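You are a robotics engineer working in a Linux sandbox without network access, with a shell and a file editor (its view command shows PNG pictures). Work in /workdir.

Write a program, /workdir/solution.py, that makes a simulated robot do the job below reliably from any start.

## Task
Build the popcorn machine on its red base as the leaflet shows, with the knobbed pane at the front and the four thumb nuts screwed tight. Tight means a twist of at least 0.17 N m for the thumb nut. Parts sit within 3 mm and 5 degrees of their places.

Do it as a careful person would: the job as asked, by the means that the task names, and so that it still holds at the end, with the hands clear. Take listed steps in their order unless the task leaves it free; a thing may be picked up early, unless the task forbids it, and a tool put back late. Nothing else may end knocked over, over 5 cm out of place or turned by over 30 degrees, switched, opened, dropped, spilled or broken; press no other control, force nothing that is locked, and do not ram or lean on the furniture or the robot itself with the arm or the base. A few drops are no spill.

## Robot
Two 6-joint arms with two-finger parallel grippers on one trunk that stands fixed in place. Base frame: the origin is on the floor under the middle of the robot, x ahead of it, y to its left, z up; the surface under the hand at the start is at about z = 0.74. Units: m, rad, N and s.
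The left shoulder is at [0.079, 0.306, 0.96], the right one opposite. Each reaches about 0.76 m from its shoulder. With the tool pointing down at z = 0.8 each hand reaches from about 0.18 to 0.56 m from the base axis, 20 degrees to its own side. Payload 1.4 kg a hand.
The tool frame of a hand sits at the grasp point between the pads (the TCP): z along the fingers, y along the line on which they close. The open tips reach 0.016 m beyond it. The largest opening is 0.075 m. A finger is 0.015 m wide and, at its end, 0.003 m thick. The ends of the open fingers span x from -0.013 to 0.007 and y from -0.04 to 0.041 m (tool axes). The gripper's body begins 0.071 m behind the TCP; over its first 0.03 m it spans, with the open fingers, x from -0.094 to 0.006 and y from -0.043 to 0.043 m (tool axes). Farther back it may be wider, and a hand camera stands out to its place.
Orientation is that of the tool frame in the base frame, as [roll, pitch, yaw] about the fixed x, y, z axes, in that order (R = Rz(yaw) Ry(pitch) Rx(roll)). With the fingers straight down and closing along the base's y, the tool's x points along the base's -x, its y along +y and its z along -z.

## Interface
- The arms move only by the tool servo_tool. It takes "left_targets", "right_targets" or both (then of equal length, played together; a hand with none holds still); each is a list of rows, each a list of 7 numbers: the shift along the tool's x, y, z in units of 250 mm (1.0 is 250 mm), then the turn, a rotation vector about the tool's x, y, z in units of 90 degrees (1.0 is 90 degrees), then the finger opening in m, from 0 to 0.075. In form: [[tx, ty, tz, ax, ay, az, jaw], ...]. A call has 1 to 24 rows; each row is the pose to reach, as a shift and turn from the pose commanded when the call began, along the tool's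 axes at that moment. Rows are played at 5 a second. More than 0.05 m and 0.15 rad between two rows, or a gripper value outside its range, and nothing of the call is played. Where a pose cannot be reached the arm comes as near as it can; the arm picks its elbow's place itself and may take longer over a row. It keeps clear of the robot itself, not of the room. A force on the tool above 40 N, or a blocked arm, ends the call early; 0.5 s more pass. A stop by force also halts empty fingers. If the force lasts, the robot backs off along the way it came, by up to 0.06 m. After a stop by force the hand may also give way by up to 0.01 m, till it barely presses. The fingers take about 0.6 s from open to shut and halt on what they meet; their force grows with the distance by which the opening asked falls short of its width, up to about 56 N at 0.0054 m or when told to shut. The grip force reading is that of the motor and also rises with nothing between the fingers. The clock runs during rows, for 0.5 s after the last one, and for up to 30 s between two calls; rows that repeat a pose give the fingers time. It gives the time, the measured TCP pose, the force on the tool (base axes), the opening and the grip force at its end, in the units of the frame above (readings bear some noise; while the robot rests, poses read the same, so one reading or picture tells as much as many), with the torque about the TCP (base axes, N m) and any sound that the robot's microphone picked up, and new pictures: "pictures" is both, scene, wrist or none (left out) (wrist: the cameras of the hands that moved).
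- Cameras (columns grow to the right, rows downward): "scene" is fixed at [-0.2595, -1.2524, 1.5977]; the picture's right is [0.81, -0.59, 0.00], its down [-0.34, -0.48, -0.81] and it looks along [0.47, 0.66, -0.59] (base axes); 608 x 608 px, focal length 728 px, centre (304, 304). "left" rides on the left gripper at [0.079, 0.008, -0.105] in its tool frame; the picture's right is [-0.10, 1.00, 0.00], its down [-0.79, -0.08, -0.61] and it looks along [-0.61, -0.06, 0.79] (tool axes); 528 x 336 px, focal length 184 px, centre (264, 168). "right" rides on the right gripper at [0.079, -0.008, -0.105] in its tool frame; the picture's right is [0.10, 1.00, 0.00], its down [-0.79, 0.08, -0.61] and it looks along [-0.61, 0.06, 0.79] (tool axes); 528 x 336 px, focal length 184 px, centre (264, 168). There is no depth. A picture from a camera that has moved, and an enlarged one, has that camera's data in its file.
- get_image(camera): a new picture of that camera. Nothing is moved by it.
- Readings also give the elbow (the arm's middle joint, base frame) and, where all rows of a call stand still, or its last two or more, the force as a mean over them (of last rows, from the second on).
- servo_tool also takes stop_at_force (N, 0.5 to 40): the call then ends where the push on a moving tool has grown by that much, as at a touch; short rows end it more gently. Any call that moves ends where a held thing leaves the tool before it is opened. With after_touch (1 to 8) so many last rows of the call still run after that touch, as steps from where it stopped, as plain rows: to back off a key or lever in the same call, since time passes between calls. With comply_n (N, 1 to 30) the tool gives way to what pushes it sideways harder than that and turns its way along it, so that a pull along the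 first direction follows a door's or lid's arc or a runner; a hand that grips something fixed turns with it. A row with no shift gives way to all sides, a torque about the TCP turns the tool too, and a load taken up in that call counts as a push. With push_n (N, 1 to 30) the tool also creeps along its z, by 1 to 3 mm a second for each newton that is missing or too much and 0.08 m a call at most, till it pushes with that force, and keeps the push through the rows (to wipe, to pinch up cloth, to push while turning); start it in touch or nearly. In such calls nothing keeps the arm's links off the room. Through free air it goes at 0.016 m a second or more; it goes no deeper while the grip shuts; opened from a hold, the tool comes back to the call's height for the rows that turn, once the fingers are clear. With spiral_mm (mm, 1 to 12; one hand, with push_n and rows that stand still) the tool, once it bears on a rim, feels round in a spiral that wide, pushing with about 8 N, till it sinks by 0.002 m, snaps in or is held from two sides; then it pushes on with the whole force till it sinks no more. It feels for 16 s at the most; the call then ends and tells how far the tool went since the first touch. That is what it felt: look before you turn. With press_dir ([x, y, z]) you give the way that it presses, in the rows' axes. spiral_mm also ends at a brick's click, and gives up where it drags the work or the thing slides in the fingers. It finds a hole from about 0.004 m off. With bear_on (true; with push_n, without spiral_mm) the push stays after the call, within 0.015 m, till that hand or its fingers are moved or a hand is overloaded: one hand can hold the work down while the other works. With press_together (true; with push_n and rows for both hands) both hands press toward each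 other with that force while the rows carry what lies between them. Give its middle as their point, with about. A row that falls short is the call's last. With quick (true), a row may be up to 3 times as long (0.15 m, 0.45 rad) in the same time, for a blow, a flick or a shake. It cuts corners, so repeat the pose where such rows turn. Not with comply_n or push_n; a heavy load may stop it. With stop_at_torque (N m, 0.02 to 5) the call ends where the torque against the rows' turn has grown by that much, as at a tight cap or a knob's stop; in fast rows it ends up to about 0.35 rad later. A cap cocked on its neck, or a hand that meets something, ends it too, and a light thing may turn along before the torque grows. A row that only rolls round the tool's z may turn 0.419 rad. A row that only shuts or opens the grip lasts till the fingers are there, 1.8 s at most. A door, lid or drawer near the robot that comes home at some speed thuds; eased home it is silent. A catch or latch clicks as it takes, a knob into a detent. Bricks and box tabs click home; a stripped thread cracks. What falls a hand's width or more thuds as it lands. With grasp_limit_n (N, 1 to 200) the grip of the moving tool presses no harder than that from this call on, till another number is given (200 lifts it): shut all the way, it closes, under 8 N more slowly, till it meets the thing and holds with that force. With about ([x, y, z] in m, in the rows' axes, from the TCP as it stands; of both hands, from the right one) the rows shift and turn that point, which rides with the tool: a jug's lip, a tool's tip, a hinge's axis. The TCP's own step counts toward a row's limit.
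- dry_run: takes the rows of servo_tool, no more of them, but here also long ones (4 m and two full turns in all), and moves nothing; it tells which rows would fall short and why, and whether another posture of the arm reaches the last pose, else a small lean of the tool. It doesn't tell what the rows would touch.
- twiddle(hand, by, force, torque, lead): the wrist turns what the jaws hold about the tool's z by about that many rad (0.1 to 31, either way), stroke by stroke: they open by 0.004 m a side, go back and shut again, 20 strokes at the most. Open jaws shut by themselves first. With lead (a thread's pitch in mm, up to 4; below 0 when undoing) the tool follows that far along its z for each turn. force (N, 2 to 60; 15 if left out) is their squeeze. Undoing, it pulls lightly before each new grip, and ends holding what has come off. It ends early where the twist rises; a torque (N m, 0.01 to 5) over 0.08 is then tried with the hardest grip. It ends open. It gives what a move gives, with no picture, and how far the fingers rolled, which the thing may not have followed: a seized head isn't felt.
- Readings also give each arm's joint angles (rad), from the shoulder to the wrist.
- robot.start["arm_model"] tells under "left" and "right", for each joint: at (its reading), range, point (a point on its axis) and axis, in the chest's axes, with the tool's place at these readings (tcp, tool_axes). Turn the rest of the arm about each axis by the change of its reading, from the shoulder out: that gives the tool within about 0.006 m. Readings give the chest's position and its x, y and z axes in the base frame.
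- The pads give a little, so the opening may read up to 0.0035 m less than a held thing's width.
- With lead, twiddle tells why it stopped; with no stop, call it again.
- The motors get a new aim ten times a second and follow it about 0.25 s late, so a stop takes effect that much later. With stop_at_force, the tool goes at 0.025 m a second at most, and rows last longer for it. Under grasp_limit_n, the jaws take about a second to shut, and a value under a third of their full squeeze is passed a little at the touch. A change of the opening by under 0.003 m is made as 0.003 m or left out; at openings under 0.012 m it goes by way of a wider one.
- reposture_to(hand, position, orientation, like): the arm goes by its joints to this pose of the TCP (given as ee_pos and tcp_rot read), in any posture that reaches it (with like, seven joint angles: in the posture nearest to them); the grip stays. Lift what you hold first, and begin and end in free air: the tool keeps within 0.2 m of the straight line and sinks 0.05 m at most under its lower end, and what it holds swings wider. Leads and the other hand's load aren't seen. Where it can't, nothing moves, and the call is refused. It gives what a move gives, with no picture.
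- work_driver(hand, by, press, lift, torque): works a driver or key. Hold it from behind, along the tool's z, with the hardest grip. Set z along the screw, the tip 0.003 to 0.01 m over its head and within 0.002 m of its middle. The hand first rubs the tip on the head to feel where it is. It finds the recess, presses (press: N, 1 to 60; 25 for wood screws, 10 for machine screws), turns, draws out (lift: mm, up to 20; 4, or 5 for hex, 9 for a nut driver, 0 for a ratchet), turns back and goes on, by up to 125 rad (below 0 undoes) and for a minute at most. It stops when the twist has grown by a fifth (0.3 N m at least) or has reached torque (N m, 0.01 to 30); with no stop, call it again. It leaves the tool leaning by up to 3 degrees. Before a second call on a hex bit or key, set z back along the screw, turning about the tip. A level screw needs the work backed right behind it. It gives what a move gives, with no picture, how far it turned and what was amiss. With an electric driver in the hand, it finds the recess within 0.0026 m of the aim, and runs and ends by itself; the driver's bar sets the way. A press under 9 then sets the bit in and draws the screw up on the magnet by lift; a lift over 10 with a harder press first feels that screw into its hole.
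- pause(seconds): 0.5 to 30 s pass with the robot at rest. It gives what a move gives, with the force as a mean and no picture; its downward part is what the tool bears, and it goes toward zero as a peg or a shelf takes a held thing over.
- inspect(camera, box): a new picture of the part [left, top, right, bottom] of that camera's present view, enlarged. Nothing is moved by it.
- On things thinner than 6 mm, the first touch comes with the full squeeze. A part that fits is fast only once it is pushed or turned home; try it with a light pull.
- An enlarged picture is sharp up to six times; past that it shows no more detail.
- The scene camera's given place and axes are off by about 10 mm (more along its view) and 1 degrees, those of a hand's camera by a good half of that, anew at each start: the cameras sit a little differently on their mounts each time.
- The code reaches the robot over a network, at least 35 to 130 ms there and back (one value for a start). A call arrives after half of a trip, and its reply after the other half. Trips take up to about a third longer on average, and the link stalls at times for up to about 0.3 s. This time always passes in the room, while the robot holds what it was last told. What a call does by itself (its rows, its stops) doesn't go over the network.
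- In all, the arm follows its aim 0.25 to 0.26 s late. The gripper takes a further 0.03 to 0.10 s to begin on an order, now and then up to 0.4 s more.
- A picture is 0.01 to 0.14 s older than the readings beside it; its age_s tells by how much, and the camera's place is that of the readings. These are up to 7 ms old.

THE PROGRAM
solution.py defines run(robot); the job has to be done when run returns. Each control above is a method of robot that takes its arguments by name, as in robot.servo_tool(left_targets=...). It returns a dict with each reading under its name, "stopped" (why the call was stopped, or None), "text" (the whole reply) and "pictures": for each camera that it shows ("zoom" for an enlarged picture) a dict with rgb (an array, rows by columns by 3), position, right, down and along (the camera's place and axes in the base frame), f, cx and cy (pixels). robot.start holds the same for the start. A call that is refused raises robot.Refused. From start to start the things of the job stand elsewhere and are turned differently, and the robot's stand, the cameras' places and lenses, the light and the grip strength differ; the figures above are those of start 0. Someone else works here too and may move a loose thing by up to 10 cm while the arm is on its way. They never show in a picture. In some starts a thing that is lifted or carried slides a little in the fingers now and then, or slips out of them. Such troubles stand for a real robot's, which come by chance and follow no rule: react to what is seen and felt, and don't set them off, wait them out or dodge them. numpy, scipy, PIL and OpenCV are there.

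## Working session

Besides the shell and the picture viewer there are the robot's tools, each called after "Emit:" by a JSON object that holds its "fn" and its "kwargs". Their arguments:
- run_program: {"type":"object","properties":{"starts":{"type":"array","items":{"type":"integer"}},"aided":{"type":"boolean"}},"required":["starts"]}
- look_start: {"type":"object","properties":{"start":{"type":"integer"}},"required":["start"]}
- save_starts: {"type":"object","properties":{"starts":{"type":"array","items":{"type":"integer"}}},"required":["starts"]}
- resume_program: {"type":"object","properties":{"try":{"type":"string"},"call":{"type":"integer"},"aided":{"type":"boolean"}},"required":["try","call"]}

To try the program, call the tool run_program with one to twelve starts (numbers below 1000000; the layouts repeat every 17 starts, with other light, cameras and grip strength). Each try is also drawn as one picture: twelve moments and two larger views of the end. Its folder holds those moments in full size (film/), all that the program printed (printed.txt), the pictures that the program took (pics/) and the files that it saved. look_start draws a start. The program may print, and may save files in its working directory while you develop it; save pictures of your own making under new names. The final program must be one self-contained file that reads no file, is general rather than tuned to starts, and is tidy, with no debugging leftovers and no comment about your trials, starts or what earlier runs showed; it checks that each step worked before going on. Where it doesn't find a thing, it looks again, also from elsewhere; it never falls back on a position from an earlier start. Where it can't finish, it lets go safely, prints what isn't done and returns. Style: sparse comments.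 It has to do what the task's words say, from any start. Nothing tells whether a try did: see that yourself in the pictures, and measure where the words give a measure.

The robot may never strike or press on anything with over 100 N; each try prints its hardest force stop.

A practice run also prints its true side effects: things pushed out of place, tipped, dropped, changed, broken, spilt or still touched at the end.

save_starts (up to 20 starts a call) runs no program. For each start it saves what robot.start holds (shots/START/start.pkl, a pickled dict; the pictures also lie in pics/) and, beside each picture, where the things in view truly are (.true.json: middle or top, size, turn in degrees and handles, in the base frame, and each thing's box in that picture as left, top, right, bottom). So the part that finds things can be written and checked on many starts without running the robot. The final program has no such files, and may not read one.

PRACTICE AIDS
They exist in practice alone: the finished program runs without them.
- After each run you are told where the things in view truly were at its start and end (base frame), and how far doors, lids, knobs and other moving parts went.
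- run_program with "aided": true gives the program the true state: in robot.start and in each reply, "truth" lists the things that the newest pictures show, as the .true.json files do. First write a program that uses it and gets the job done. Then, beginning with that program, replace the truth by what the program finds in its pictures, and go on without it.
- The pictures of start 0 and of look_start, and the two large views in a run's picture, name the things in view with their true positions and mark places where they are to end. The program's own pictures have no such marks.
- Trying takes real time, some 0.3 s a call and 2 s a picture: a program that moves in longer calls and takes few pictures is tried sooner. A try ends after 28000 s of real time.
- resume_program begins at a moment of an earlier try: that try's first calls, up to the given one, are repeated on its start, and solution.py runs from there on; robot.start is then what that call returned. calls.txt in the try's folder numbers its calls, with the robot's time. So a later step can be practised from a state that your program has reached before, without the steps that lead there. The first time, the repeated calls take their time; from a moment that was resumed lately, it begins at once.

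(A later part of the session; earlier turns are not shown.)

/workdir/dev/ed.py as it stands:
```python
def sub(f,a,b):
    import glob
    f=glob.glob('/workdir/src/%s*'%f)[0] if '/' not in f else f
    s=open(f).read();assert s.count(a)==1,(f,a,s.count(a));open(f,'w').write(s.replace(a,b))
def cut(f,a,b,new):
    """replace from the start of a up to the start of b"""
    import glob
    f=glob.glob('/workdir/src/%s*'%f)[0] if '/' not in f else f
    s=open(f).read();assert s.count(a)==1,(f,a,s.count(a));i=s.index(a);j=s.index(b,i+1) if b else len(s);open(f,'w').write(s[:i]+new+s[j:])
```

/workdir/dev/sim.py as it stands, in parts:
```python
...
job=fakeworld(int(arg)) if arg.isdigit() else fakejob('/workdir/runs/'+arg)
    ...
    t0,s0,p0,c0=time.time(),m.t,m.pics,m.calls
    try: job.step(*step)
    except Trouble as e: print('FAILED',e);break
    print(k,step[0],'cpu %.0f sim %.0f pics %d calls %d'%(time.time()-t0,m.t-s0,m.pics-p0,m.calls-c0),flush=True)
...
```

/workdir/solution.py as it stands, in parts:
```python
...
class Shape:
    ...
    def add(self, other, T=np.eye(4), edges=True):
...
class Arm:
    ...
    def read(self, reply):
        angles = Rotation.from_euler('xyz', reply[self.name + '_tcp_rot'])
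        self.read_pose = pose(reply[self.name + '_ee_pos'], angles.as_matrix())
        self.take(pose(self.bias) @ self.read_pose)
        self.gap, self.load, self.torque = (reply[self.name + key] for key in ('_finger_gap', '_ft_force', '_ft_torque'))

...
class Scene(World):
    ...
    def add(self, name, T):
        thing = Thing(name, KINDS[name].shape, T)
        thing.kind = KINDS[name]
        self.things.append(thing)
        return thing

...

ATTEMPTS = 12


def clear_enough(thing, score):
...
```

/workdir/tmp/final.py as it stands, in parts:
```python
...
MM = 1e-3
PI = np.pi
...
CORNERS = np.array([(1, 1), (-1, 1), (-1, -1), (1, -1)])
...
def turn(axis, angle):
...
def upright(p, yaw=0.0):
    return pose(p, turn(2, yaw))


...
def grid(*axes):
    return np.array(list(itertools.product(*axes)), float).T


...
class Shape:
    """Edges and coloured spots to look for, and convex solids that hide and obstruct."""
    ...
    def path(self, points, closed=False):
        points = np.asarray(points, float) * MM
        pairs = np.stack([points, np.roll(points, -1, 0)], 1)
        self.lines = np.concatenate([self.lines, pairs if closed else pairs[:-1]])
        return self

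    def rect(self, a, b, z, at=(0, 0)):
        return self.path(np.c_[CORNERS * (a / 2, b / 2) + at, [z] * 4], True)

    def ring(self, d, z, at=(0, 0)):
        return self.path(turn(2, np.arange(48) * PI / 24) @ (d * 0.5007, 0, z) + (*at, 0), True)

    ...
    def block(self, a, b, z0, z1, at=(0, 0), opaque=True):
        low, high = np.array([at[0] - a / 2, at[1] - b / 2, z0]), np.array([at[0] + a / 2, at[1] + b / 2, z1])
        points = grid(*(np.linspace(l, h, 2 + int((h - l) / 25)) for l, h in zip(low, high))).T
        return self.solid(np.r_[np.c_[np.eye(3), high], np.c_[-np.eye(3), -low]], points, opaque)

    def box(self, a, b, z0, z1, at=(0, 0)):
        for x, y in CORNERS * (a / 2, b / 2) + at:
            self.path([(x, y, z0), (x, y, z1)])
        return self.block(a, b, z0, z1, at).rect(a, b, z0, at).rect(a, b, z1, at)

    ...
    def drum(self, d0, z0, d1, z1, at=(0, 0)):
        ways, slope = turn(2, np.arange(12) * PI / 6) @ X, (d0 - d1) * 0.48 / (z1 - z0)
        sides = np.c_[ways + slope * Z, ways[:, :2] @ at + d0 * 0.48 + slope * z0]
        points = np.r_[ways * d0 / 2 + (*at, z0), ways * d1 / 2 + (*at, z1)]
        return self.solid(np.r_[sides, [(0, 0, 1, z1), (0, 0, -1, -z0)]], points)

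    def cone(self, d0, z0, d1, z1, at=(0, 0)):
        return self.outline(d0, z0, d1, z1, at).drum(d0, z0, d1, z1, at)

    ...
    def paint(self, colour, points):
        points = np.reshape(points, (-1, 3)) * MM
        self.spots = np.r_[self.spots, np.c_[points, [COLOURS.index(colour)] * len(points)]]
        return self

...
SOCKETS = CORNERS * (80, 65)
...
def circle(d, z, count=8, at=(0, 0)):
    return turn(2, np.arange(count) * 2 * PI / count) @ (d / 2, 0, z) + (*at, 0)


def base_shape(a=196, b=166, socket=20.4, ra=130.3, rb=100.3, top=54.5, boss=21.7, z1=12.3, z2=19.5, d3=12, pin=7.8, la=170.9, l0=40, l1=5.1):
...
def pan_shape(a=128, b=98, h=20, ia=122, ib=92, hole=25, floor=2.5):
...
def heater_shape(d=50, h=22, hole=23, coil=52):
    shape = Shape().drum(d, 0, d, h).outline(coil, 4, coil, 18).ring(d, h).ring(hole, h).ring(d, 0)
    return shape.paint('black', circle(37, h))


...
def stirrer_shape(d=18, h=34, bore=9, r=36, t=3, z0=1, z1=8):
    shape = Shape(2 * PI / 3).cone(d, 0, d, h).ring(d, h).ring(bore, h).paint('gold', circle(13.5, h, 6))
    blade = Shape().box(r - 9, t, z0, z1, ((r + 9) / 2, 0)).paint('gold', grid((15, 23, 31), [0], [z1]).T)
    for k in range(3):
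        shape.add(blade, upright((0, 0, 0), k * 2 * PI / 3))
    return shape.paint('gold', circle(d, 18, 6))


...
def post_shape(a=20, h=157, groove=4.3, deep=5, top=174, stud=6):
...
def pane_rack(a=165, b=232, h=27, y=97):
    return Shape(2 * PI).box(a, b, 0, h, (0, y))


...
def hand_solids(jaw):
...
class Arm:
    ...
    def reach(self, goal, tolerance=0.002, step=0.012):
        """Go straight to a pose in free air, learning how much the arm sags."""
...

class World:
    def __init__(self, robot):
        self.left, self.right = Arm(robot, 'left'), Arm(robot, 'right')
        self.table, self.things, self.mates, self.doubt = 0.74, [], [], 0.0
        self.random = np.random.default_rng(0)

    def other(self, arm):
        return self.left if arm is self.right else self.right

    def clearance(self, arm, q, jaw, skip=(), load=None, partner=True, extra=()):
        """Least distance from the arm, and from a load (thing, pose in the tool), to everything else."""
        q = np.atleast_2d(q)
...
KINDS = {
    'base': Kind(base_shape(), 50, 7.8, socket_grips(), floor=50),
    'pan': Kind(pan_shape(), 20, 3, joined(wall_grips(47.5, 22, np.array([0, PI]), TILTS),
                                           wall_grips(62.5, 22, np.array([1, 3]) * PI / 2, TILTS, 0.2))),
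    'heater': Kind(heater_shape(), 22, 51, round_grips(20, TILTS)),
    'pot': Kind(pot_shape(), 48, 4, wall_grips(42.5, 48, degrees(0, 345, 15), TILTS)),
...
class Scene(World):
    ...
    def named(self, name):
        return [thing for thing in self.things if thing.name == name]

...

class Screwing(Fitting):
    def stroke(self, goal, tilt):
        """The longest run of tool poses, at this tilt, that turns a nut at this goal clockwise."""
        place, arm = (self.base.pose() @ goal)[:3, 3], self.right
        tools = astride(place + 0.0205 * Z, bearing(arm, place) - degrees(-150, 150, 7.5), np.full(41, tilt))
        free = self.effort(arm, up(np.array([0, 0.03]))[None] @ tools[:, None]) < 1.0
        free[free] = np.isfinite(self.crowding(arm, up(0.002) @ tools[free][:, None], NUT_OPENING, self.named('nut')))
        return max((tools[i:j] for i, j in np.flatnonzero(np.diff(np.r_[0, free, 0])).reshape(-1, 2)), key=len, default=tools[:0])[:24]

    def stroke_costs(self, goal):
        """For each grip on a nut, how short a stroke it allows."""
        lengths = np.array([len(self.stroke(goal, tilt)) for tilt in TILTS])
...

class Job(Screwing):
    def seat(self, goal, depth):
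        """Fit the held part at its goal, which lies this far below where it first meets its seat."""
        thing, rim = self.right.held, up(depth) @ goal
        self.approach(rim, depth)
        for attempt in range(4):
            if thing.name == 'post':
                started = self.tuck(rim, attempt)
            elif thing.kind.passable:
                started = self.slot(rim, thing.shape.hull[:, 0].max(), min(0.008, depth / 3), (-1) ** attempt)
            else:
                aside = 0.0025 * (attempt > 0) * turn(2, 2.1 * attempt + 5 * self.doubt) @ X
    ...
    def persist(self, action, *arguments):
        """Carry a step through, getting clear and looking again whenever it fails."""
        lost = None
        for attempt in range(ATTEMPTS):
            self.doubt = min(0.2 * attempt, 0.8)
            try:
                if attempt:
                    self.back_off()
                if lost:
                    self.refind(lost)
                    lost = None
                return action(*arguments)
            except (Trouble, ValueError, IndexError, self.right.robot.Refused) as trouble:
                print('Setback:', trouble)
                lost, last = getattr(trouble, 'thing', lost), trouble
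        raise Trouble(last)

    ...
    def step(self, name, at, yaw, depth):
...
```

```bash
cd /workdir && sed -n 1,625p solution.py
```

```text
"""Builds the popcorn machine with two arms, guided by the hand cameras."""
import functools
import itertools

import cv2
import numpy as np
from scipy.linalg import block_diag
from scipy.optimize import least_squares
from scipy.spatial.distance import cdist
from scipy.spatial.transform import Rotation

MM = 1e-3
PI = np.pi
X, Y, Z = np.eye(3)
CORNERS = np.array([(1, 1), (-1, 1), (-1, -1), (1, -1)])
norm = np.linalg.norm


class Trouble(Exception):
    """A step did not work; the caller may try again."""


class Lost(Trouble):
    """A thing is not where it was thought to be."""

    def __init__(self, thing):
        super().__init__('the %s is not where it was' % thing.name)
        self.thing = thing


# ---------------------------------------------------------------- poses

def turn(axis, angle):
    angle = np.asarray(angle, float)
    i, j = (axis + 1) % 3, (axis + 2) % 3
    R = np.zeros(angle.shape + (3, 3))
    R[..., axis, axis] = 1
    R[..., i, i] = R[..., j, j] = np.cos(angle)
    R[..., j, i] = np.sin(angle)
    R[..., i, j] = -np.sin(angle)
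    return R


def pose(p=(0, 0, 0), R=np.eye(3)):
    p = np.asarray(p, float)
    T = np.zeros(np.broadcast_shapes(p.shape[:-1], R.shape[:-2]) + (4, 4))
    T[..., :3, :3], T[..., :3, 3], T[..., 3, 3] = R, p, 1
    return T


def upright(p, yaw=0.0):
    return pose(p, turn(2, yaw))


def inv(T):
    R = np.swapaxes(T[..., :3, :3], -1, -2)
    return pose(-(R @ T[..., :3, 3:])[..., 0], R)


def apply(T, points):
    points = np.asarray(points, float)
    if points.ndim == 1:
        return T[..., :3, :3] @ points + T[..., :3, 3]
    return points @ np.swapaxes(T[..., :3, :3], -1, -2) + T[..., None, :3, 3]


def matrix(vector):
    return Rotation.from_rotvec(vector).as_matrix()


def nudge(T, d):
    """T shifted by d[:3] and turned about its own origin by d[3:], in outer axes."""
    d = np.asarray(d, float)
    return pose(T[..., :3, 3] + d[..., :3], matrix(d[..., 3:]) @ T[..., :3, :3])


def diff(A, B):
    R = A[..., :3, :3] @ np.swapaxes(B[..., :3, :3], -1, -2)
    return np.concatenate([A[..., :3, 3] - B[..., :3, 3], Rotation.from_matrix(R).as_rotvec()], -1)


def between(A, B, count):
    return nudge(A, np.linspace(0, 1, count + 1)[1:, None] * diff(B, A))


def about(point, vector):
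    R = matrix(vector)
    return pose(point - R @ point, R)


def lever(offset):
    """Takes a small shift and turn about one point to the same about a point this far from it."""
    return np.block([[np.eye(3), np.cross(offset, np.eye(3))], [np.zeros((3, 3)), np.eye(3)]])


def yaw_of(T):
    return np.arctan2(T[..., 1, 0] - T[..., 0, 1], T[..., 0, 0] + T[..., 1, 1])


def wrap(angle, period=2 * PI):
    return (angle + period / 2) % period - period / 2


def unit(v):
    return v / np.maximum(norm(v, axis=-1, keepdims=True), 1e-12)


def grid(*axes):
    return np.array(list(itertools.product(*axes)), float).T


def tool(p, heading=0.0, pitch=0.0, roll=0.0):
    """Tool pose: fingers down, then pitched towards the heading and rolled."""
    return pose(p, turn(2, heading) @ turn(1, PI - np.asarray(pitch)) @ turn(2, roll))


# ---------------------------------------------------------------- kinematics

AXES = (2, 1, 1, 1, 0, 2)
LINKS = np.array([(0, 0, 0), (20, 0, 0), (0, 0, 264), (-60, 0, 245), (0, 0, 74), (0, 0, 0)]) * MM
TIP = np.array([44, 0, 166.3]) * MM
LOW = np.array([-2.583, -1.536, 0.035, -1.536, -1.536, -2.059])
HIGH = np.array([2.583, 2.059, 3.054, 1.536, 1.536, 2.059])
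MASSES = ((1, 1.3, (0, 0, .13)), (2, 1.0, (-.05, 0, .13)), (3, .45, (0, 0, .05)), (5, 1.0, (0, 0, .08)))


def shoulder(side):
    return np.array([0.06, 0.3 * side, 0.96])


def frames(q, side):
    T, out = pose(shoulder(side)), []
    for j in range(6):
        T = T @ pose(LINKS[j], turn(AXES[j], q[..., j]))
        out.append(T)
    return out + [T @ pose(TIP)]


def forward(q, side):
    return frames(q, side)[-1]


def inverse(T, side):
    """Joint angles for tool poses, and how far they stay inside the arm's range."""
    wrist = apply(T, -TIP) - shoulder(side)
    q1 = np.arctan2(wrist[..., 1], wrist[..., 0])
    M = turn(2, -q1) @ T[..., :3, :3]
    q5 = -np.arcsin(np.clip(M[..., 1, 2], -1, 1))
    q6 = np.arctan2(M[..., 1, 0], M[..., 1, 1])
    pitch = np.arctan2(M[..., 0, 2], M[..., 2, 2]) % (2 * PI)
    r = np.hypot(wrist[..., 0], wrist[..., 1]) - LINKS[1, 0] - LINKS[4, 2] * np.sin(pitch)
    z = wrist[..., 2] - LINKS[4, 2] * np.cos(pitch)
    a, b, d = LINKS[2, 2], norm(LINKS[3]), np.hypot(r, z)
    bend = np.arccos(np.clip((d * d - a * a - b * b) / (2 * a * b), -1, 1))
    q2 = np.arctan2(r, z) - np.arctan2(b * np.sin(bend), a + b * np.cos(bend))
    q3 = bend + np.arctan2(-LINKS[3, 0], LINKS[3, 2])
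    q = np.stack([q1, q2, q3, pitch - q2 - q3, q5, q6], -1)
    return q, np.minimum(np.minimum(q - LOW, HIGH - q).min(-1), (a + b - d) * 8)


def jacobian(q, side):
    F = frames(q, side)
    axes = np.stack([F[j][..., :3, AXES[j]] for j in range(6)], -2)
    levers = np.stack([F[6][..., :3, 3] - F[j][..., :3, 3] for j in range(6)], -2)
    return np.concatenate([np.cross(axes, levers), axes], -1)


def weight_torque(q, side):
    F, torque = frames(q, side), np.zeros(q.shape)
    for link, mass, centre in MASSES:
        p = apply(F[link], centre)
        for j in range(link + 1):
            moment = np.cross(p - F[j][..., :3, 3], -9.81 * mass * Z)
            torque[..., j] += (moment * F[j][..., :3, AXES[j]]).sum(-1)
    return torque


# ---------------------------------------------------------------- shapes (sizes in mm)

class Shape:
    """Edges and coloured spots to look for, and convex solids that hide and obstruct."""

    def __init__(self, period=0.0):
        self.period = period
        self.lines = np.zeros((0, 2, 3))
        self.cones = np.zeros((0, 6))
        self.spots = np.zeros((0, 4))
        self.solids = np.zeros((0, 14, 4))
        self.opaque = np.zeros(0, bool)
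        self.hull = np.zeros((0, 3))

    def path(self, points, closed=False):
        points = np.asarray(points, float) * MM
        pairs = np.stack([points, np.roll(points, -1, 0)], 1)
        self.lines = np.concatenate([self.lines, pairs if closed else pairs[:-1]])
        return self

    def rect(self, a, b, z, at=(0, 0)):
        return self.path(np.c_[CORNERS * (a / 2, b / 2) + at, [z] * 4], True)

    def ring(self, d, z, at=(0, 0)):
        return self.path(turn(2, np.arange(48) * PI / 24) @ (d * 0.5007, 0, z) + (*at, 0), True)

    def solid(self, planes, points, opaque=True):
        planes = np.resize(np.asarray(planes, float), (14, 4)) * (1, 1, 1, MM)
        self.solids = np.concatenate([self.solids, [planes / norm(planes[:, :3], axis=1, keepdims=True)]])
        self.opaque = np.append(self.opaque, opaque)
        self.hull = np.concatenate([self.hull, np.asarray(points) * MM])
        return self

    def block(self, a, b, z0, z1, at=(0, 0), opaque=True):
        low, high = np.array([at[0] - a / 2, at[1] - b / 2, z0]), np.array([at[0] + a / 2, at[1] + b / 2, z1])
        points = grid(*(np.linspace(l, h, 2 + int((h - l) / 25)) for l, h in zip(low, high))).T
        return self.solid(np.r_[np.c_[np.eye(3), high], np.c_[-np.eye(3), -low]], points, opaque)

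    def box(self, a, b, z0, z1, at=(0, 0)):
        for x, y in CORNERS * (a / 2, b / 2) + at:
            self.path([(x, y, z0), (x, y, z1)])
        return self.block(a, b, z0, z1, at).rect(a, b, z0, at).rect(a, b, z1, at)

    def outline(self, d0, z0, d1, z1, at=(0, 0)):
        self.cones = np.r_[self.cones, [np.array([*at, d0 / 2, z0, d1 / 2, z1]) * MM]]
        return self

    def drum(self, d0, z0, d1, z1, at=(0, 0)):
        ways, slope = turn(2, np.arange(12) * PI / 6) @ X, (d0 - d1) * 0.48 / (z1 - z0)
        sides = np.c_[ways + slope * Z, ways[:, :2] @ at + d0 * 0.48 + slope * z0]
        points = np.r_[ways * d0 / 2 + (*at, z0), ways * d1 / 2 + (*at, z1)]
        return self.solid(np.r_[sides, [(0, 0, 1, z1), (0, 0, -1, -z0)]], points)

    def cone(self, d0, z0, d1, z1, at=(0, 0)):
        return self.outline(d0, z0, d1, z1, at).drum(d0, z0, d1, z1, at)

    def tube(self, d, wall, z0, z1):
        stave = Shape().block(wall * 0.5, (d - wall) * 0.2, z0, z1 - 0.3, (d / 2 - wall * 0.62, 0))
        for k in range(16):
            self.add(stave, upright((0, 0, 0), k * PI / 8))
        return self

    def paint(self, colour, points):
        points = np.reshape(points, (-1, 3)) * MM
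        self.spots = np.r_[self.spots, np.c_[points, [COLOURS.index(colour)] * len(points)]]
        return self

    def add(self, other, T=np.eye(4), edges=True):
        normals = other.solids[..., :3] @ T[:3, :3].T
        solids = np.concatenate([normals, other.solids[..., 3:] + normals @ T[:3, 3:]], -1)
        self.solids, self.opaque = np.r_[self.solids, solids], np.r_[self.opaque, other.opaque]
        self.hull = np.r_[self.hull, apply(T, other.hull)]
        if edges:
            cones = other.cones + np.array([0, 0, 0, 1, 0, 1]) * T[2, 3]
            cones[:, :2] = cones[:, :2] @ T[:2, :2].T + T[:2, 3]
            self.cones, self.lines = np.r_[self.cones, cones], np.r_[self.lines, apply(T, other.lines)]
            self.spots = np.r_[self.spots, np.c_[apply(T, other.spots[:, :3]), other.spots[:, 3]]]
        return self

    def segments(self, eye):
        x, y, r0, z0, r1, z1 = self.cones.T
        ratio = (r0 + (r1 - r0) * (eye[2] - z0) / (z1 - z0)) / np.hypot(eye[0] - x, eye[1] - y)
        out = [self.lines]
        for way in (-1, 1):
            a = np.arctan2(eye[1] - y, eye[0] - x) + way * np.arccos(np.clip(ratio, -1, 1))
            ends = [np.c_[x + r * np.cos(a), y + r * np.sin(a), z] for r, z in ((r0, z0), (r1, z1))]
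            out.append(np.stack([ends[0], np.where(abs(ratio)[:, None] < 1, ends[1], ends[0])], 1))
        return np.concatenate(out)

    def hides(self, points, eye, grow):
        solids = self.solids[self.opaque]
        room = solids[..., 3:] + grow - solids[..., :3] @ points.T
        rate = solids[..., :3] @ (eye - points).T
        reach = room / np.where(abs(rate) < 1e-9, 1e-9, rate)
        enter, leave = np.where(rate <= -1e-9, reach, 0).max(1), np.where(rate > -1e-9, reach, 1).min(1)
        return (np.maximum(enter, 0) < np.minimum(leave, 1)).any(0)

    def distance(self, points):
        return (self.solids[..., :3] @ points.T - self.solids[..., 3:]).max(1).min(0)


COLOURS = ('red', 'gold', 'black', 'cream', 'steel')
SOCKETS = CORNERS * (80, 65)
BASE_TOP = 0.05
CAMERA = 29


def circle(d, z, count=8, at=(0, 0)):
    return turn(2, np.arange(count) * 2 * PI / count) @ (d / 2, 0, z) + (*at, 0)


def base_shape(a=196, b=166, socket=20.4, ra=130.3, rb=100.3, top=54.5, boss=21.7, z1=12.3, z2=19.5, d3=12, pin=7.8, la=170.9, l0=40, l1=5.1):
    shape = Shape(PI).block(a, b, -50, -4).rect(a, b, 0).rect(ra, rb, 0)
    for (i, j), at in zip(CORNERS, SOCKETS):
        shape.rect(socket, socket, 0, at).path([(i * a / 2, j * b / 2, 0), (i * a / 2, j * b / 2, -44)])
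        if i == j:
            shape.block(a, 33, -4, 0, (0, j * 66.5)).block(33, b, -4, 0, (i * 81.5, 0))
    shape.cone(boss, -2, boss, z1).cone(boss, z1, d3, z2).cone(pin, z2, pin, top - 4).cone(pin, top - 3, 4, top)
    shape.path([(-la / 2, -83.3, -l0), (-la / 2, -83.3, -l1), (la / 2, -83.3, -l1), (la / 2, -83.3, -l0)])

    return shape.paint('red', grid((-50, -17, 17, 50), (-66, 66), [0]).T).paint('red', grid((-82, 82), (-30, 0, 30), [0]).T)


def pan_shape(a=128, b=98, h=20, ia=122, ib=92, hole=25, floor=2.5):
    shape = Shape(PI).rect(a, b, h).rect(ia, ib, h).rect(a, b, 0).ring(hole, floor).block(a, b, 0, floor)
    for i, j in CORNERS:
        shape.path([(i * a / 2, j * b / 2, 0), (i * a / 2, j * b / 2, h)])
        if i == j:
            shape.block(3, b, 0, h, (i * (a - 3) / 2, 0)).block(a, 3, 0, h, (0, j * (b - 3) / 2))
    return shape.paint('steel', grid((-40, 40), (-25, 0, 25), [floor]).T)


def heater_shape(d=50, h=22, hole=23, coil=52):
    shape = Shape().drum(d, 0, d, h).outline(coil, 4, coil, 18).ring(d, h).ring(hole, h).ring(d, 0)
    return shape.paint('black', circle(37, h))


def pot_shape(d=88, h=48, inner=82, hole=9, floor=3):
    shape = Shape().ring(d, h).ring(inner, h).ring(hole, floor).drum(d, 0, d, floor).outline(d, 5, d, h)
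    return shape.tube(d, 3, 0, h).paint('steel', circle(50, floor)).paint('steel', circle(d, 30))


def stirrer_shape(d=18, h=34, bore=9, r=36, t=3, z0=1, z1=8):
    shape = Shape(2 * PI / 3).cone(d, 0, d, h).ring(d, h).ring(bore, h).paint('gold', circle(13.5, h, 6))
    blade = Shape().box(r - 9, t, z0, z1, ((r + 9) / 2, 0)).paint('gold', grid((15, 23, 31), [0], [z1]).T)
    for k in range(3):
        shape.add(blade, upright((0, 0, 0), k * 2 * PI / 3))
    return shape.paint('gold', circle(d, 18, 6))


def lid_shape(d=92, z=7, knob=21.5, h=31, z0=14, kt=18):
    shape = Shape().ring(d, z).drum(d, z - 2, d, z).drum(d, z, knob, z0).cone(knob, z0, knob, h - 2).ring(knob, z0).ring(kt, h)
    return shape.paint('black', circle(9, h, 6)).paint('black', circle(knob, 22, 6)).paint('steel', circle(70, z + 3))


def roof_shape(a=202, b=172, t=8, hole=8, cup=42, cy=36, ha=118, hb=16, hy=-10, h=28, sa=111, sb=5):
    shape = Shape(2 * PI).block(a, b, 0, t).ring(cup, t, (0, cy))
    for z, i in itertools.product((0, t), (-1, 1)):
        shape.path([(i * a / 2, 9 - b / 2, z), (i * a / 2, b / 2 - 9, z)])
        shape.path([(9 - a / 2, i * b / 2, z), (a / 2 - 9, i * b / 2, z)])
    for at in SOCKETS:
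        shape.ring(hole, t, at)
    shape.box(ha, hb, t, h, (0, hy)).rect(sa, sb, h, (0, hy)).paint('gold', grid((-45, -15, 15, 45), (hy - 5, hy + 5), [h]).T)
    return shape.paint('red', grid((-85, -45, 45, 85), (-75, -45, 45, 75), [t]).T)


def post_shape(a=20, h=157, groove=4.3, deep=5, top=174, stud=6):
    face = Shape()
    edge = [(a / 2, groove / 2), (a / 2, a / 2), (groove / 2, a / 2)]
    for x, y in edge:
        face.path([(x, y, 0), (x, y, h)])
    face.path([(*p, h) for p in [(a / 2 - deep, groove / 2)] + edge + [(groove / 2, a / 2 - deep)]])
    face.path([(*p, 0) for p in edge]).paint('gold', grid([a / 2], (-6, 6), (60, 100, 140)).T)
    shape = Shape(PI / 2).block(a, a, 0, h).block(stud, stud, h, top, opaque=False).outline(stud, h, stud, top - 2).ring(stud - 2, top)
    for k in range(4):
        shape.add(face, upright((0, 0, 0), k * PI / 2))
    return shape.paint('gold', circle(18, h, 4) @ turn(2, PI / 4))


def stud_shape(d=5.9, z=7.4, tip=3.9, h=9):
    shape = Shape().cone(d, -1, d, z).cone(d, z, tip, h).ring(tip, h)
    return shape.paint('steel', circle(d, 4)).paint('steel', circle(2, h, 4))


def pane_shape(a, knob=False, t=3, h=129):
    shape = Shape(2 * PI if knob else PI).block(a, t, 0, h, opaque=False)
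    for z0, z1 in ((0, 12), (16, 18.2)):
        shape.box(a, t, z0, z1).box(a, t, h - z1, h - z0)
    for x, y in CORNERS * (a / 2, t / 2):
        shape.path([(x, y, 18.2), (x, y, h - 18.2)])
    if knob:
        shape.block(16, 12, 55, 75, (0, -7.5))
    shape.hull = grid(np.linspace(-a / 2, a / 2, 6), (-t / 2, t / 2), np.linspace(0, h, 6)).T * MM
    return shape.paint('red', grid(np.linspace(1 - a / 2, a / 2 - 1, 6), [0], [6, h - 6, h]).T)


def sign_shape(a=110, t=4, h=62):
    shape = Shape(2 * PI).box(a, t, 0, h)
    for y, frame in itertools.product((-t / 2, t / 2), ((51, 18.95), (49.1, 17.1))):
        shape.path(np.insert(CORNERS * frame + (0, 38.8), 1, y, axis=1), True)
    return shape.paint('gold', grid((-45, -15, 15, 45), [0], [h - 2]).T)


def nut_shape(d=24.6, z0=4, z1=14.3, collar=17.1, hole=6.4, h=17.8):
    shape = Shape().cone(d, z0, d, z1).ring(d, z0).ring(d, z1).cone(collar, 0, collar, z0).ring(collar, 0).ring(hole, 0)
    shape.paint('gold', circle(12, 0, 6))
    return shape.drum(d, z1, 10, h - 0.5).paint('gold', circle(14, h - 1, 6)).paint('gold', circle(d, 9))


def cup_shape(d=40.5, h=42, inner=36, flange=53.2, f0=18.3, f1=21):
    shape = Shape().cone(d - 1, f1, d, h).ring(d, h).ring(inner, h).cone(flange, f0, flange, f1).ring(flange, f0).ring(flange, f1)
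    return shape.drum(d - 3, 0, d - 1, f0).paint('cream', circle(38, h)).paint('cream', circle(d, 32))


def pane_rack(a=165, b=232, h=27, y=97):
    return Shape(2 * PI).box(a, b, 0, h, (0, y))


def post_rack(a=44, b=230, h=26, y=0):
    return Shape(PI).box(a, b, 0, h, (0, y))


def finger_edges(jaw, t0=1.1, t1=1.9, t2=3.46, t3=4.98, t4=5.74, t5=12, t6=19, x0=-6.7, x1=-18.65, x2=-29.3, x3=-45.3, g2=0.7, g3=1.75, xt=5.5):
    shape = Shape()
    for way in (-1, 1):
        outer = [(xt, 0, 16), (xt, t0, 16), (7, t1, 13.5), (7, t2, 3), (7, t3, -5), (7, t4, -12), (7, t5, -28), (7, t6, -45)]
        inner = [(x0, 0, 16), (x1, 0, 3), (x2, g2, -8), (x3, g3, -25)]
        for points in [outer] + [inner] * (jaw > 0.015):
            shape.path(((np.array(points) + Y * jaw / 2 / MM) * (1, way, 1)) @ turn(1, 0.0235) + (1.0, 0, -0.3))
    return shape


def hand_solids(jaw):
    shape = Shape().block(100, 88, -86, -57, (-44, 0)).drum(60, -195, 60, -86, (-44, 0))
    for way in (-1, 1):
        inner = jaw / 2 / MM
        for slope, width in ((0.15, 4.2), (0.4, 1.0)):
            planes = [(1, 0, 0, 7), (0, 0, 1, 16), (0, 0, -1, 62), (-1, 0, 1, 22), (-1, 0, 0, 94),
                      (0, -way, 0, -inner), (0, way, slope, inner + width)]
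            shape.solid(planes, [(0, way * inner, 0)])
    return shape


def hand_balls(jaw, side):
    """Spheres (x, y, z, radius) that fill the hand, in the tool frame."""
    balls = []
    for z, r in ((14.5, 1.5), (9, 2), (2, 2.5), (-7, 3.5), (-17, 5), (-29, 7.5), (-43, 10.5), (-55, 12)):
        back = max(z - 22 - max(0, -z - 25), -94) + r
        for x in np.linspace(7 - r, back, int((7 - r - back) / max(2 * r, 7)) + 2):
            balls += [(x, way * (jaw / 2 / MM + r), z, r) for way in (-1, 1)]
    balls += [(x, y, -73, 20) for x in (-81, -56, -31, -7) for y in (-30, 0, 30)]
    balls += [(-44, 0, z, 36) for z in (-100, -130, -165)] + [(-84, 0, -92, 18)]
    rail = 50 + (75 - max(jaw / MM - 18, 0)) / 2
    balls += [(-52, y, -60, 9) for y in np.outer((-1, 1), np.linspace(45, rail, 4)).ravel()]
    balls += [(x, 8 * side, -106, 14) for x in (0, 20, 40, 60)] + [(87, 8 * side, -110, CAMERA)]
    return np.array(balls) * MM


# ---------------------------------------------------------------- pictures

def spread_of(shift, angle):
    """The covariance of a pose, from how far it may be shifted (mm) and turned (mrad) along each axis."""
    return np.diag(np.r_[np.ones(3) * shift, np.ones(3) * angle] * MM) ** 2


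def unhidden(points, eye, screens):
    seen = np.ones(len(points), bool)
    for shape, T, grow in screens:
        back = inv(T)
        seen[seen] = ~shape.hides(apply(back, points[seen]), apply(back, eye), grow)
    return seen


def hand_screen(picture, grow=0.003):
    return [(hand_solids(picture.jaw), picture.tool, grow)]


class Picture:
    """A hand camera's picture, with what is known of the hand that took it."""

    def __init__(self, data, arm):
        self.rgb, self.f, self.arm = data['rgb'], data['f'], arm
        self.centre = np.array([data['cx'], data['cy']]) - 0.5
        self.size = np.array(self.rgb.shape[1::-1])
        self.q, self.jaw = arm.q.copy(), arm.gap
        self.smooth = cv2.GaussianBlur(self.rgb.astype(np.float32), (0, 0), 0.7)
        self.place()

    def place(self):
        self.tool = self.arm.pose(self.q)
        self.T = self.tool @ self.arm.mount

    def project(self, points):
        local = apply(inv(self.T), points)
        return self.centre + self.f * local[..., :2] / np.maximum(local[..., 2:], MM)

    def shows(self, points, screens=()):
        pixels = self.project(points)
        seen = (pixels > 3).all(1) & (pixels < self.size - 4).all(1)
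        seen[seen] = unhidden(points[seen], self.T[:3, 3], screens)
        return seen

    def sample(self, pixels):
        pixels = pixels.astype(np.float32)
        return cv2.remap(self.smooth, pixels[..., 0], pixels[..., 1], cv2.INTER_LINEAR, borderMode=cv2.BORDER_REPLICATE)


def edge_points(shape, T, picture, screens, spacing=5):
    """Visible points on the shape's edges: places, pixels and the edges' normals in the picture."""
    ends = apply(T, shape.segments(apply(inv(T), picture.T[:3, 3])))
    pixels = picture.project(ends)
    along = pixels[:, 1] - pixels[:, 0]
    ahead = (apply(inv(picture.T), ends)[..., 2] > 0.01).all(1)
    counts = np.minimum(norm(along, axis=1), 3000) * ahead / spacing
    total = np.r_[0, np.cumsum(counts)]
    marks = np.arange(0.5, total[-1])
    index = np.searchsorted(total, marks) - 1
    share = ((marks - total[index]) / counts[index])[:, None]
    points = ends[index, 0] + share * (ends[index, 1] - ends[index, 0])
    seen = picture.shows(points, [(shape, T, -0.12 * MM), *screens])
    along = unit(along[index[seen]])
    return points[seen], picture.project(points[seen]), np.c_[-along[:, 1], along[:, 0]]


def edge_candidates(picture, pixels, normals, reach):
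    """Offsets and strengths of the picture's edges across each model edge."""
    steps = np.arange(-reach - 1, reach + 2)
    across = pixels[:, None] + steps[:, None] * normals[:, None]
    along = np.c_[normals[:, 1], -normals[:, 0]][:, None]
    left, middle, right = (picture.sample(across + k * along) for k in (-1.5, 0, 1.5))
    profile = (left + middle + right) / 3
    slope = norm(profile[:, 2:] - profile[:, :-2], axis=2) / 2
    askew = (norm(right - left, axis=2)[:, 2:-2] / 3 / (slope[:, 1:-1] + 1)) ** 2
    before, here, after = slope[:, :-2], slope[:, 1:-1], slope[:, 2:]
    peaks = np.where((here > before) & (here >= after), here, 0)
    offsets = steps[2:-2] + 0.5 * (before - after) / np.minimum(before + after - 2 * here, -1e-6)
    best = np.argsort(-peaks, 1)[:, :6]
    peaks, offsets, askew = (np.take_along_axis(a, best, 1) for a in (peaks, offsets, askew))
    return offsets.clip(-reach, reach), peaks ** 2 / (peaks ** 2 + 20) * (1 + peaks / 100) / (1 + 4 * askew)


def edge_jacobian(picture, T, points, normals):
    local = apply(inv(picture.T), points)
    depth = local[:, 2:]
    rate = np.c_[normals, -(normals * local[:, :2]).sum(1, keepdims=True) / depth] * picture.f / depth @ picture.T[:3, :3].T
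    return np.c_[rate, np.cross(points - T[:3, 3], rate)]


def soft_match(misses, strengths, sigma):
    weights = strengths * np.exp(-0.5 * (misses / sigma) ** 2)
    total = weights.sum(1)
    return (weights * misses).sum(1) / (total + 1e-9), total / (total + 0.25) / (4 * max(sigma, 0.7) ** 2)


def refine(views, T, prior, spread, reaches=(12, 5, 3)):
    """Fit a pose to the edges in views of (shape, picture, screens); gives pose, score and the edges' normal equations."""
    stiffness = np.linalg.inv(spread)
    for reach in reaches:
        found = []
        for shape, picture, screens in views:
            points, pixels, normals = edge_points(shape, T, picture, screens)
            if len(points):
                found.append((edge_jacobian(picture, T, points, normals), *edge_candidates(picture, pixels, normals, reach + 2)))
        if not found:
            return T, 0.0, np.zeros((6, 6)), np.zeros(6)
        J, offsets, strengths = map(np.concatenate, zip(*found))
        step, home = np.zeros(6), diff(prior, T)
        for sigma in np.geomspace(reach / 2, max(reach / 6, 0.6), 8):
            miss, weight = soft_match(offsets - (J @ step)[:, None], strengths, sigma)
            weight *= min(1, 80 / len(weight))
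            information = J.T @ (J * weight[:, None])
            step += np.linalg.solve(information + stiffness, J.T @ (weight * miss) + stiffness @ (home - step))
        T = nudge(T, step)
    hits = (strengths.clip(0, 1) * np.exp(-0.5 * ((offsets - (J @ step)[:, None]) / 0.8) ** 2)).max(1)
    # Each degree of freedom counts alike in the score, however few edges pin it down.
    share = np.linalg.det(np.linalg.solve(J.T @ J + 2 * stiffness, J.T @ (J * hits[:, None]) + 2 * stiffness * hits.mean()))
    return T, abs(share) ** (1 / 6) * len(hits) / (len(hits) + 5), information, stiffness @ diff(T, prior)


def edge_field(image, blur):
    """Edge directions as doubled angles, nearly free of contrast."""
    gx, gy = cv2.Sobel(image, -1, 1, 0) / 8, cv2.Sobel(image, -1, 0, 1) / 8
    xx, xy, yy = (gx * gx).sum(2), (gx * gy).sum(2), (gy * gy).sum(2)
    return cv2.GaussianBlur(np.dstack([xx - yy, 2 * xy]) / (xx + yy + 60)[..., None], (0, 0), blur)


def doubled(normals):
    return np.c_[normals[:, 0] ** 2 - normals[:, 1] ** 2, 2 * normals[:, 0] * normals[:, 1]].astype(np.float32)


def peaks_of(response, count, window):
    response = response.astype(np.float32)
    rows, columns = np.nonzero(response == cv2.dilate(response, np.ones((window, window))))
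    best = np.argsort(-response[rows, columns])[:count]
    return np.c_[columns[best], rows[best]]


def shifted(view, T, spread, reach, count=3):
    """Poses near T at which the shape's edges, slid across the picture, fit best."""
    shape, picture, screens = view
    points, pixels, normals = edge_points(shape, T, picture, screens)
    if len(points) < 8:
        return []
    field = np.pad(edge_field(picture.smooth, 2), ((reach, reach), (reach, reach), (0, 0)))
    side = 2 * reach + 1
    response = sum(field[v:v + side, u:u + side] @ n for (u, v), n in zip(pixels.round().astype(int), doubled(normals)))
    J = edge_jacobian(picture, T, points, normals)
    solve = np.linalg.solve(J.T @ J / len(J) + 4 * np.linalg.inv(spread), J.T @ normals / len(J))
    return [nudge(T, solve @ (peak - reach)) for peak in peaks_of(response, count, 7)]


def merit(result, prior, spread):
    step = diff(result[0], prior)
    return result[1] - 0.004 * step @ np.linalg.solve(spread, step)


def fit(views, prior, spread, reach=40):
    starts = shifted(views[0], prior, spread, reach) + [prior]
    return max((refine(views, T, prior, spread) for T in starts), key=lambda result: merit(result, prior, spread))


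def colour_scores(picture, pixels):
    """How much the pixels look like each of COLOURS, judged against the table's grey."""
    r, g, b = np.moveaxis(np.log(picture.sample(pixels) / picture.arm.grey + 0.03), -1, 0)

    def over(value, width=0.07):
        return 0.5 + 0.5 * np.tanh(value / width / 2)

    plain = over(0.3 - abs(r - g)) * over(0.38 - abs(g - b))
    return np.stack([over(r - g - 0.6), over(g - b - 0.5) * over(0.65 - r + g), over(-0.3 - np.maximum(r, g)),
                     over(g - 0.1) * over(0.3 - r + g) * over(0.6 - g + b), plain], -1)


def colour_match(view, T):
    shape, picture, screens = view
    points = apply(T, shape.spots[:, :3])
    seen = picture.shows(points, [(shape, T, -2.2 * MM), *screens])
    if not seen.any():
        return 0.5
    scores = colour_scores(picture, picture.project(points[seen])[None])[0]
    kinds = shape.spots[seen, 3].astype(int)
    return np.mean([scores[kinds == kind, kind].mean() for kind in set(kinds)])


# ---------------------------------------------------------------- one arm

OPEN = 0.075
STIFFNESS = np.array([80, 80, 80, 10, 10, 10])
```

```bash
cd /workdir && python - <<'E'
import builtins,dis,types,solution
bad=set()
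def walk(c):
    for i in dis.get_instructions(c):
        if i.opname in('LOAD_GLOBAL',) and i.argval not in vars(solution) and not hasattr(builtins,i.argval): bad.add((c.co_name,i.argval))
    for k in c.co_consts:
        if isinstance(k,types.CodeType): walk(k)
walk(compile(open('solution.py').read(),'s','exec'));print('undefined',bad)
E
grep -n "#" solution.py; grep -n "print(" solution.py; awk 'length>150' solution.py | wc -l
```

```text
undefined set()
31:# ---------------------------------------------------------------- poses
117:# ---------------------------------------------------------------- kinematics
178:# ---------------------------------------------------------------- shapes (sizes in mm)
436:# ---------------------------------------------------------------- pictures
552:    # Each degree of freedom counts alike in the score, however few edges pin it down.
622:# ---------------------------------------------------------------- one arm
806:# ---------------------------------------------------------------- things and free paths
942:# ---------------------------------------------------------------- calibration
994:# ---------------------------------------------------------------- finding things on the table
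1091:        # A nut that is upside down shows all the edges of an upright one, and more.
1099:# ---------------------------------------------------------------- the parts and where to grip them
1199:# ---------------------------------------------------------------- learning the scene
1386:# ---------------------------------------------------------------- looking, picking up and putting down
1587:# ---------------------------------------------------------------- bringing things within reach
1882:# ---------------------------------------------------------------- fitting the parts
2080:# ---------------------------------------------------------------- the thumb nuts
2186:# ---------------------------------------------------------------- the job
1328:                print('Looking again:', trouble)
2344:                print('Setback:', trouble)
2390:                    print('While withdrawing:', trouble)
2400:        print('Stopped:', trouble)
2403:    print('Not done: ' + (', '.join(left) or 'everything') if left or not job.named('nut') else 'The popcorn machine is built.')
3
```

```bash
cd /workdir && cp solution.py tmp/before_tidy.py && cd dev && python - <<'E'
from ed import *
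cut('20','def base_shape(','def pan_shape(','''def base_shape():
    """The origin is in the middle of its top, and the label is on the side towards -y."""
    shape = Shape(PI).block(196, 166, -50, -4).rect(196, 166, 0).rect(130.3, 100.3, 0)
    for (i, j), at in zip(CORNERS, SOCKETS):
        shape.rect(20.4, 20.4, 0, at).path([(i * 98, j * 83, 0), (i * 98, j * 83, -44)])
        if i == j:
            shape.block(196, 33, -4, 0, (0, j * 66.5)).block(33, 166, -4, 0, (i * 81.5, 0))
    shape.cone(21.7, -2, 21.7, 12.3).cone(21.7, 12.3, 12, 19.5).cone(7.8, 19.5, 7.8, 50.5).cone(7.8, 51.5, 4, 54.5)
    shape.path([(-85.45, -83.3, -40), (-85.45, -83.3, -5.1), (85.45, -83.3, -5.1), (85.45, -83.3, -40)])
    return shape.paint('red', grid((-50, -17, 17, 50), (-66, 66), [0]).T).paint('red', grid((-82, 82), (-30, 0, 30), [0]).T)


''')
cut('20','def pan_shape(','def heater_shape(','''def pan_shape(a=128, b=98, h=20, wall=3, hole=25, floor=2.5):
    shape = Shape(PI).rect(a, b, h).rect(a - 2 * wall, b - 2 * wall, h).rect(a, b, 0).ring(hole, floor).block(a, b, 0, floor)
    for i, j in CORNERS:
        shape.path([(i * a / 2, j * b / 2, 0), (i * a / 2, j * b / 2, h)])
        if i == j:
            shape.block(wall, b, 0, h, (i * (a - wall) / 2, 0)).block(a, wall, 0, h, (0, j * (b - wall) / 2))
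    return shape.paint('steel', grid((-40, 40), (-25, 0, 25), [floor]).T)


''')
cut('20','def stirrer_shape(','def post_shape(','''def stirrer_shape(d=18, h=34, bore=9):
    shape = Shape(2 * PI / 3).cone(d, 0, d, h).ring(d, h).ring(bore, h).paint('gold', circle(13.5, h, 6))
    blade = Shape().box(27, 3, 1, 8, (22.5, 0)).paint('gold', grid((15, 23, 31), [0], [8]).T)
    for k in range(3):
        shape.add(blade, upright((0, 0, 0), k * 2 * PI / 3))
    return shape.paint('gold', circle(d, 18, 6))


def lid_shape(d=92, rim=7, knob=21.5, neck=14, h=31):
    shape = Shape().ring(d, rim).drum(d, rim - 2, d, rim).drum(d, rim, knob, neck).cone(knob, neck, knob, h - 2).ring(knob, neck).ring(18, h)
    return shape.paint('black', circle(9, h, 6)).paint('black', circle(knob, 22, 6)).paint('steel', circle(70, rim + 3))


def roof_shape(a=202, b=172, t=8, hole=8):
    shape = Shape(2 * PI).block(a, b, 0, t).ring(42, t, (0, 36))
    for z, i in itertools.product((0, t), (-1, 1)):
        shape.path([(i * a / 2, 9 - b / 2, z), (i * a / 2, b / 2 - 9, z)])
        shape.path([(9 - a / 2, i * b / 2, z), (a / 2 - 9, i * b / 2, z)])
    for at in SOCKETS:
        shape.ring(hole, t, at)
    shape.box(118, 16, t, 28, (0, -10)).rect(111, 5, 28, (0, -10)).paint('gold', grid((-45, -15, 15, 45), (-15, -5), [28]).T)
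    return shape.paint('red', grid((-85, -45, 45, 85), (-75, -45, 45, 75), [t]).T)


''')
cut('20','def pane_rack(','def hand_solids(','''def pane_rack():
    return Shape(2 * PI).box(165, 232, 0, 27, (0, 97))


def post_rack():
    return Shape(PI).box(44, 230, 0, 26)


def finger_edges(jaw):
    shape = Shape()
    outer = [(5.5, 0, 16), (5.5, 1.1, 16), (7, 1.9, 13.5), (7, 3.46, 3), (7, 4.98, -5), (7, 5.74, -12), (7, 12, -28), (7, 19, -45)]
    inner = [(-6.7, 0, 16), (-18.65, 0, 3), (-29.3, 0.7, -8), (-45.3, 1.75, -25)]
    for way in (-1, 1):
        for points in [outer] + [inner] * (jaw > 0.015):
            shape.path(((np.array(points) + Y * jaw / 2 / MM) * (1, way, 1)) @ turn(1, 0.0235) + (1.0, 0, -0.3))
    return shape


''')
sub('10','"""Builds the popcorn machine with two arms, guided by the hand cameras."""','''"""Builds the popcorn machine with two arms, guided by the hand cameras.

The parts are found by fitting edge models to the pictures. The right arm fits each part by sight and feel;
the left arm watches, and passes on what the right cannot reach.
"""''')
sub('50','class World:\n','class World:\n    """Both arms and all known things; plans free paths among them."""\n\n')
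sub('79','class Screwing(Fitting):\n','class Screwing(Fitting):\n    """Starts the thumb nuts on their studs and tightens them."""\n\n')
sub('80','class Job(Screwing):\n','class Job(Screwing):\n    """Goes through the leaflet, checking each step and recovering from setbacks."""\n\n')
sub('80','ATTEMPTS = 12\n','ATTEMPTS = 12\nSETBACKS = (Trouble, ValueError, IndexError)\n')
sub('80','except (Trouble, ValueError, IndexError, self.right.robot.Refused) as trouble:','except (*SETBACKS, self.right.robot.Refused) as trouble:')
sub('80','''            job.step(*step)
    except Trouble as trouble:''','''            job.step(*step)
    except (*SETBACKS, robot.Refused) as trouble:''')
sub('80','''    print('Not done: ' + (', '.join(left) or 'everything') if left or not job.named('nut') else 'The popcorn machine is built.')''',
'''    if left or not job.named('nut'):
        print('Not done:', ', '.join(left) or 'everything')
    else:
        print('The popcorn machine is built.')''')
E
cd .. && python final.py && python - <<'E'
import sys;sys.path.insert(0,'tmp')
import before_tidy as a, solution as b, numpy as np
def same(s,t): return all(np.shape(getattr(s,k))==np.shape(getattr(t,k)) and np.allclose(getattr(s,k),getattr(t,k),atol=1e-12) for k in vars(s))
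print({k:same(a.KINDS[k].shape,b.KINDS[k].shape) for k in a.KINDS})
print([same(a.finger_edges(j),b.finger_edges(j)) for j in (0,.075)],[same(r[1],s[1]) for r,s in zip(a.RACKS,b.RACKS)])
import builtins,dis,types
bad=set()
def walk(c):
    for i in dis.get_instructions(c):
        if i.opname in('LOAD_GLOBAL',) and i.argval not in vars(b) and not hasattr(builtins,i.argval): bad.add((c.co_name,i.argval))
    for k in c.co_consts:
        if isinstance(k,types.CodeType): walk(k)
walk(compile(open('solution.py').read(),'s','exec'));print('undefined',bad)
E
tail -25 solution.py; python dev/sim.py 3 2>&1 | grep -v "^   " | tail -22
```

```text
lines 2417 longest 157
dev names ['seen']
unused defs []
unused globals []
unused attributes []
{'base': True, 'pan': True, 'heater': True, 'pot': True, 'stirrer': True, 'lid': True, 'post': True, 'narrow pane': True, 'wide pane': True, 'knobbed pane': True, 'roof': True, 'nut': True, 'cup': True, 'sign': True}
[True, True] [True, True]
undefined set()

    def withdraw(self):
        """Put down whatever is still held and take both hands away."""
        for action in (self.put_back, self.rest):
            for arm in (self.left, self.right):
                try:
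                    self.persist(action, arm)
                except Trouble as trouble:
                    print('While withdrawing:', trouble)


def run(robot):
    job = Job(robot)
    try:
        job.learn()
        for step in job.steps():
            job.step(*step)
    except (*SETBACKS, robot.Refused) as trouble:
        print('Stopped:', trouble)
    job.withdraw()
    left = [thing.name for thing in job.things if thing.kind and not thing.fitted and thing.name != 'base']
    if left or not job.named('nut'):
        print('Not done:', ', '.join(left) or 'everything')
    else:
        print('The popcorn machine is built.')
0 pan cpu 2 sim 43 pics 16 calls 21
1 heater cpu 2 sim 45 pics 16 calls 23
2 pot cpu 2 sim 41 pics 16 calls 22
3 stirrer cpu 2 sim 38 pics 16 calls 20
4 lid cpu 2 sim 39 pics 16 calls 19
5 post cpu 3 sim 54 pics 16 calls 26
6 post cpu 3 sim 52 pics 16 calls 23
7 post cpu 4 sim 88 pics 20 calls 44
8 post cpu 4 sim 83 pics 20 calls 43
9 narrow pane cpu 4 sim 68 pics 21 calls 33
10 narrow pane cpu 2 sim 64 pics 21 calls 32
11 wide pane cpu 4 sim 64 pics 21 calls 32
12 knobbed pane cpu 2 sim 60 pics 21 calls 29
13 roof cpu 2 sim 48 pics 16 calls 24
Traceback (most recent call last):
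  File "/workdir/dev/sim.py", line 69, in <module>
  File "/workdir/src/80_job.py", line 188, in step
ValueError: min() iterable argument is empty
```

```bash
cd /workdir && cp solution.py tmp/final_037.py && cp -r src src_bak14
```

```text
(no output)
```

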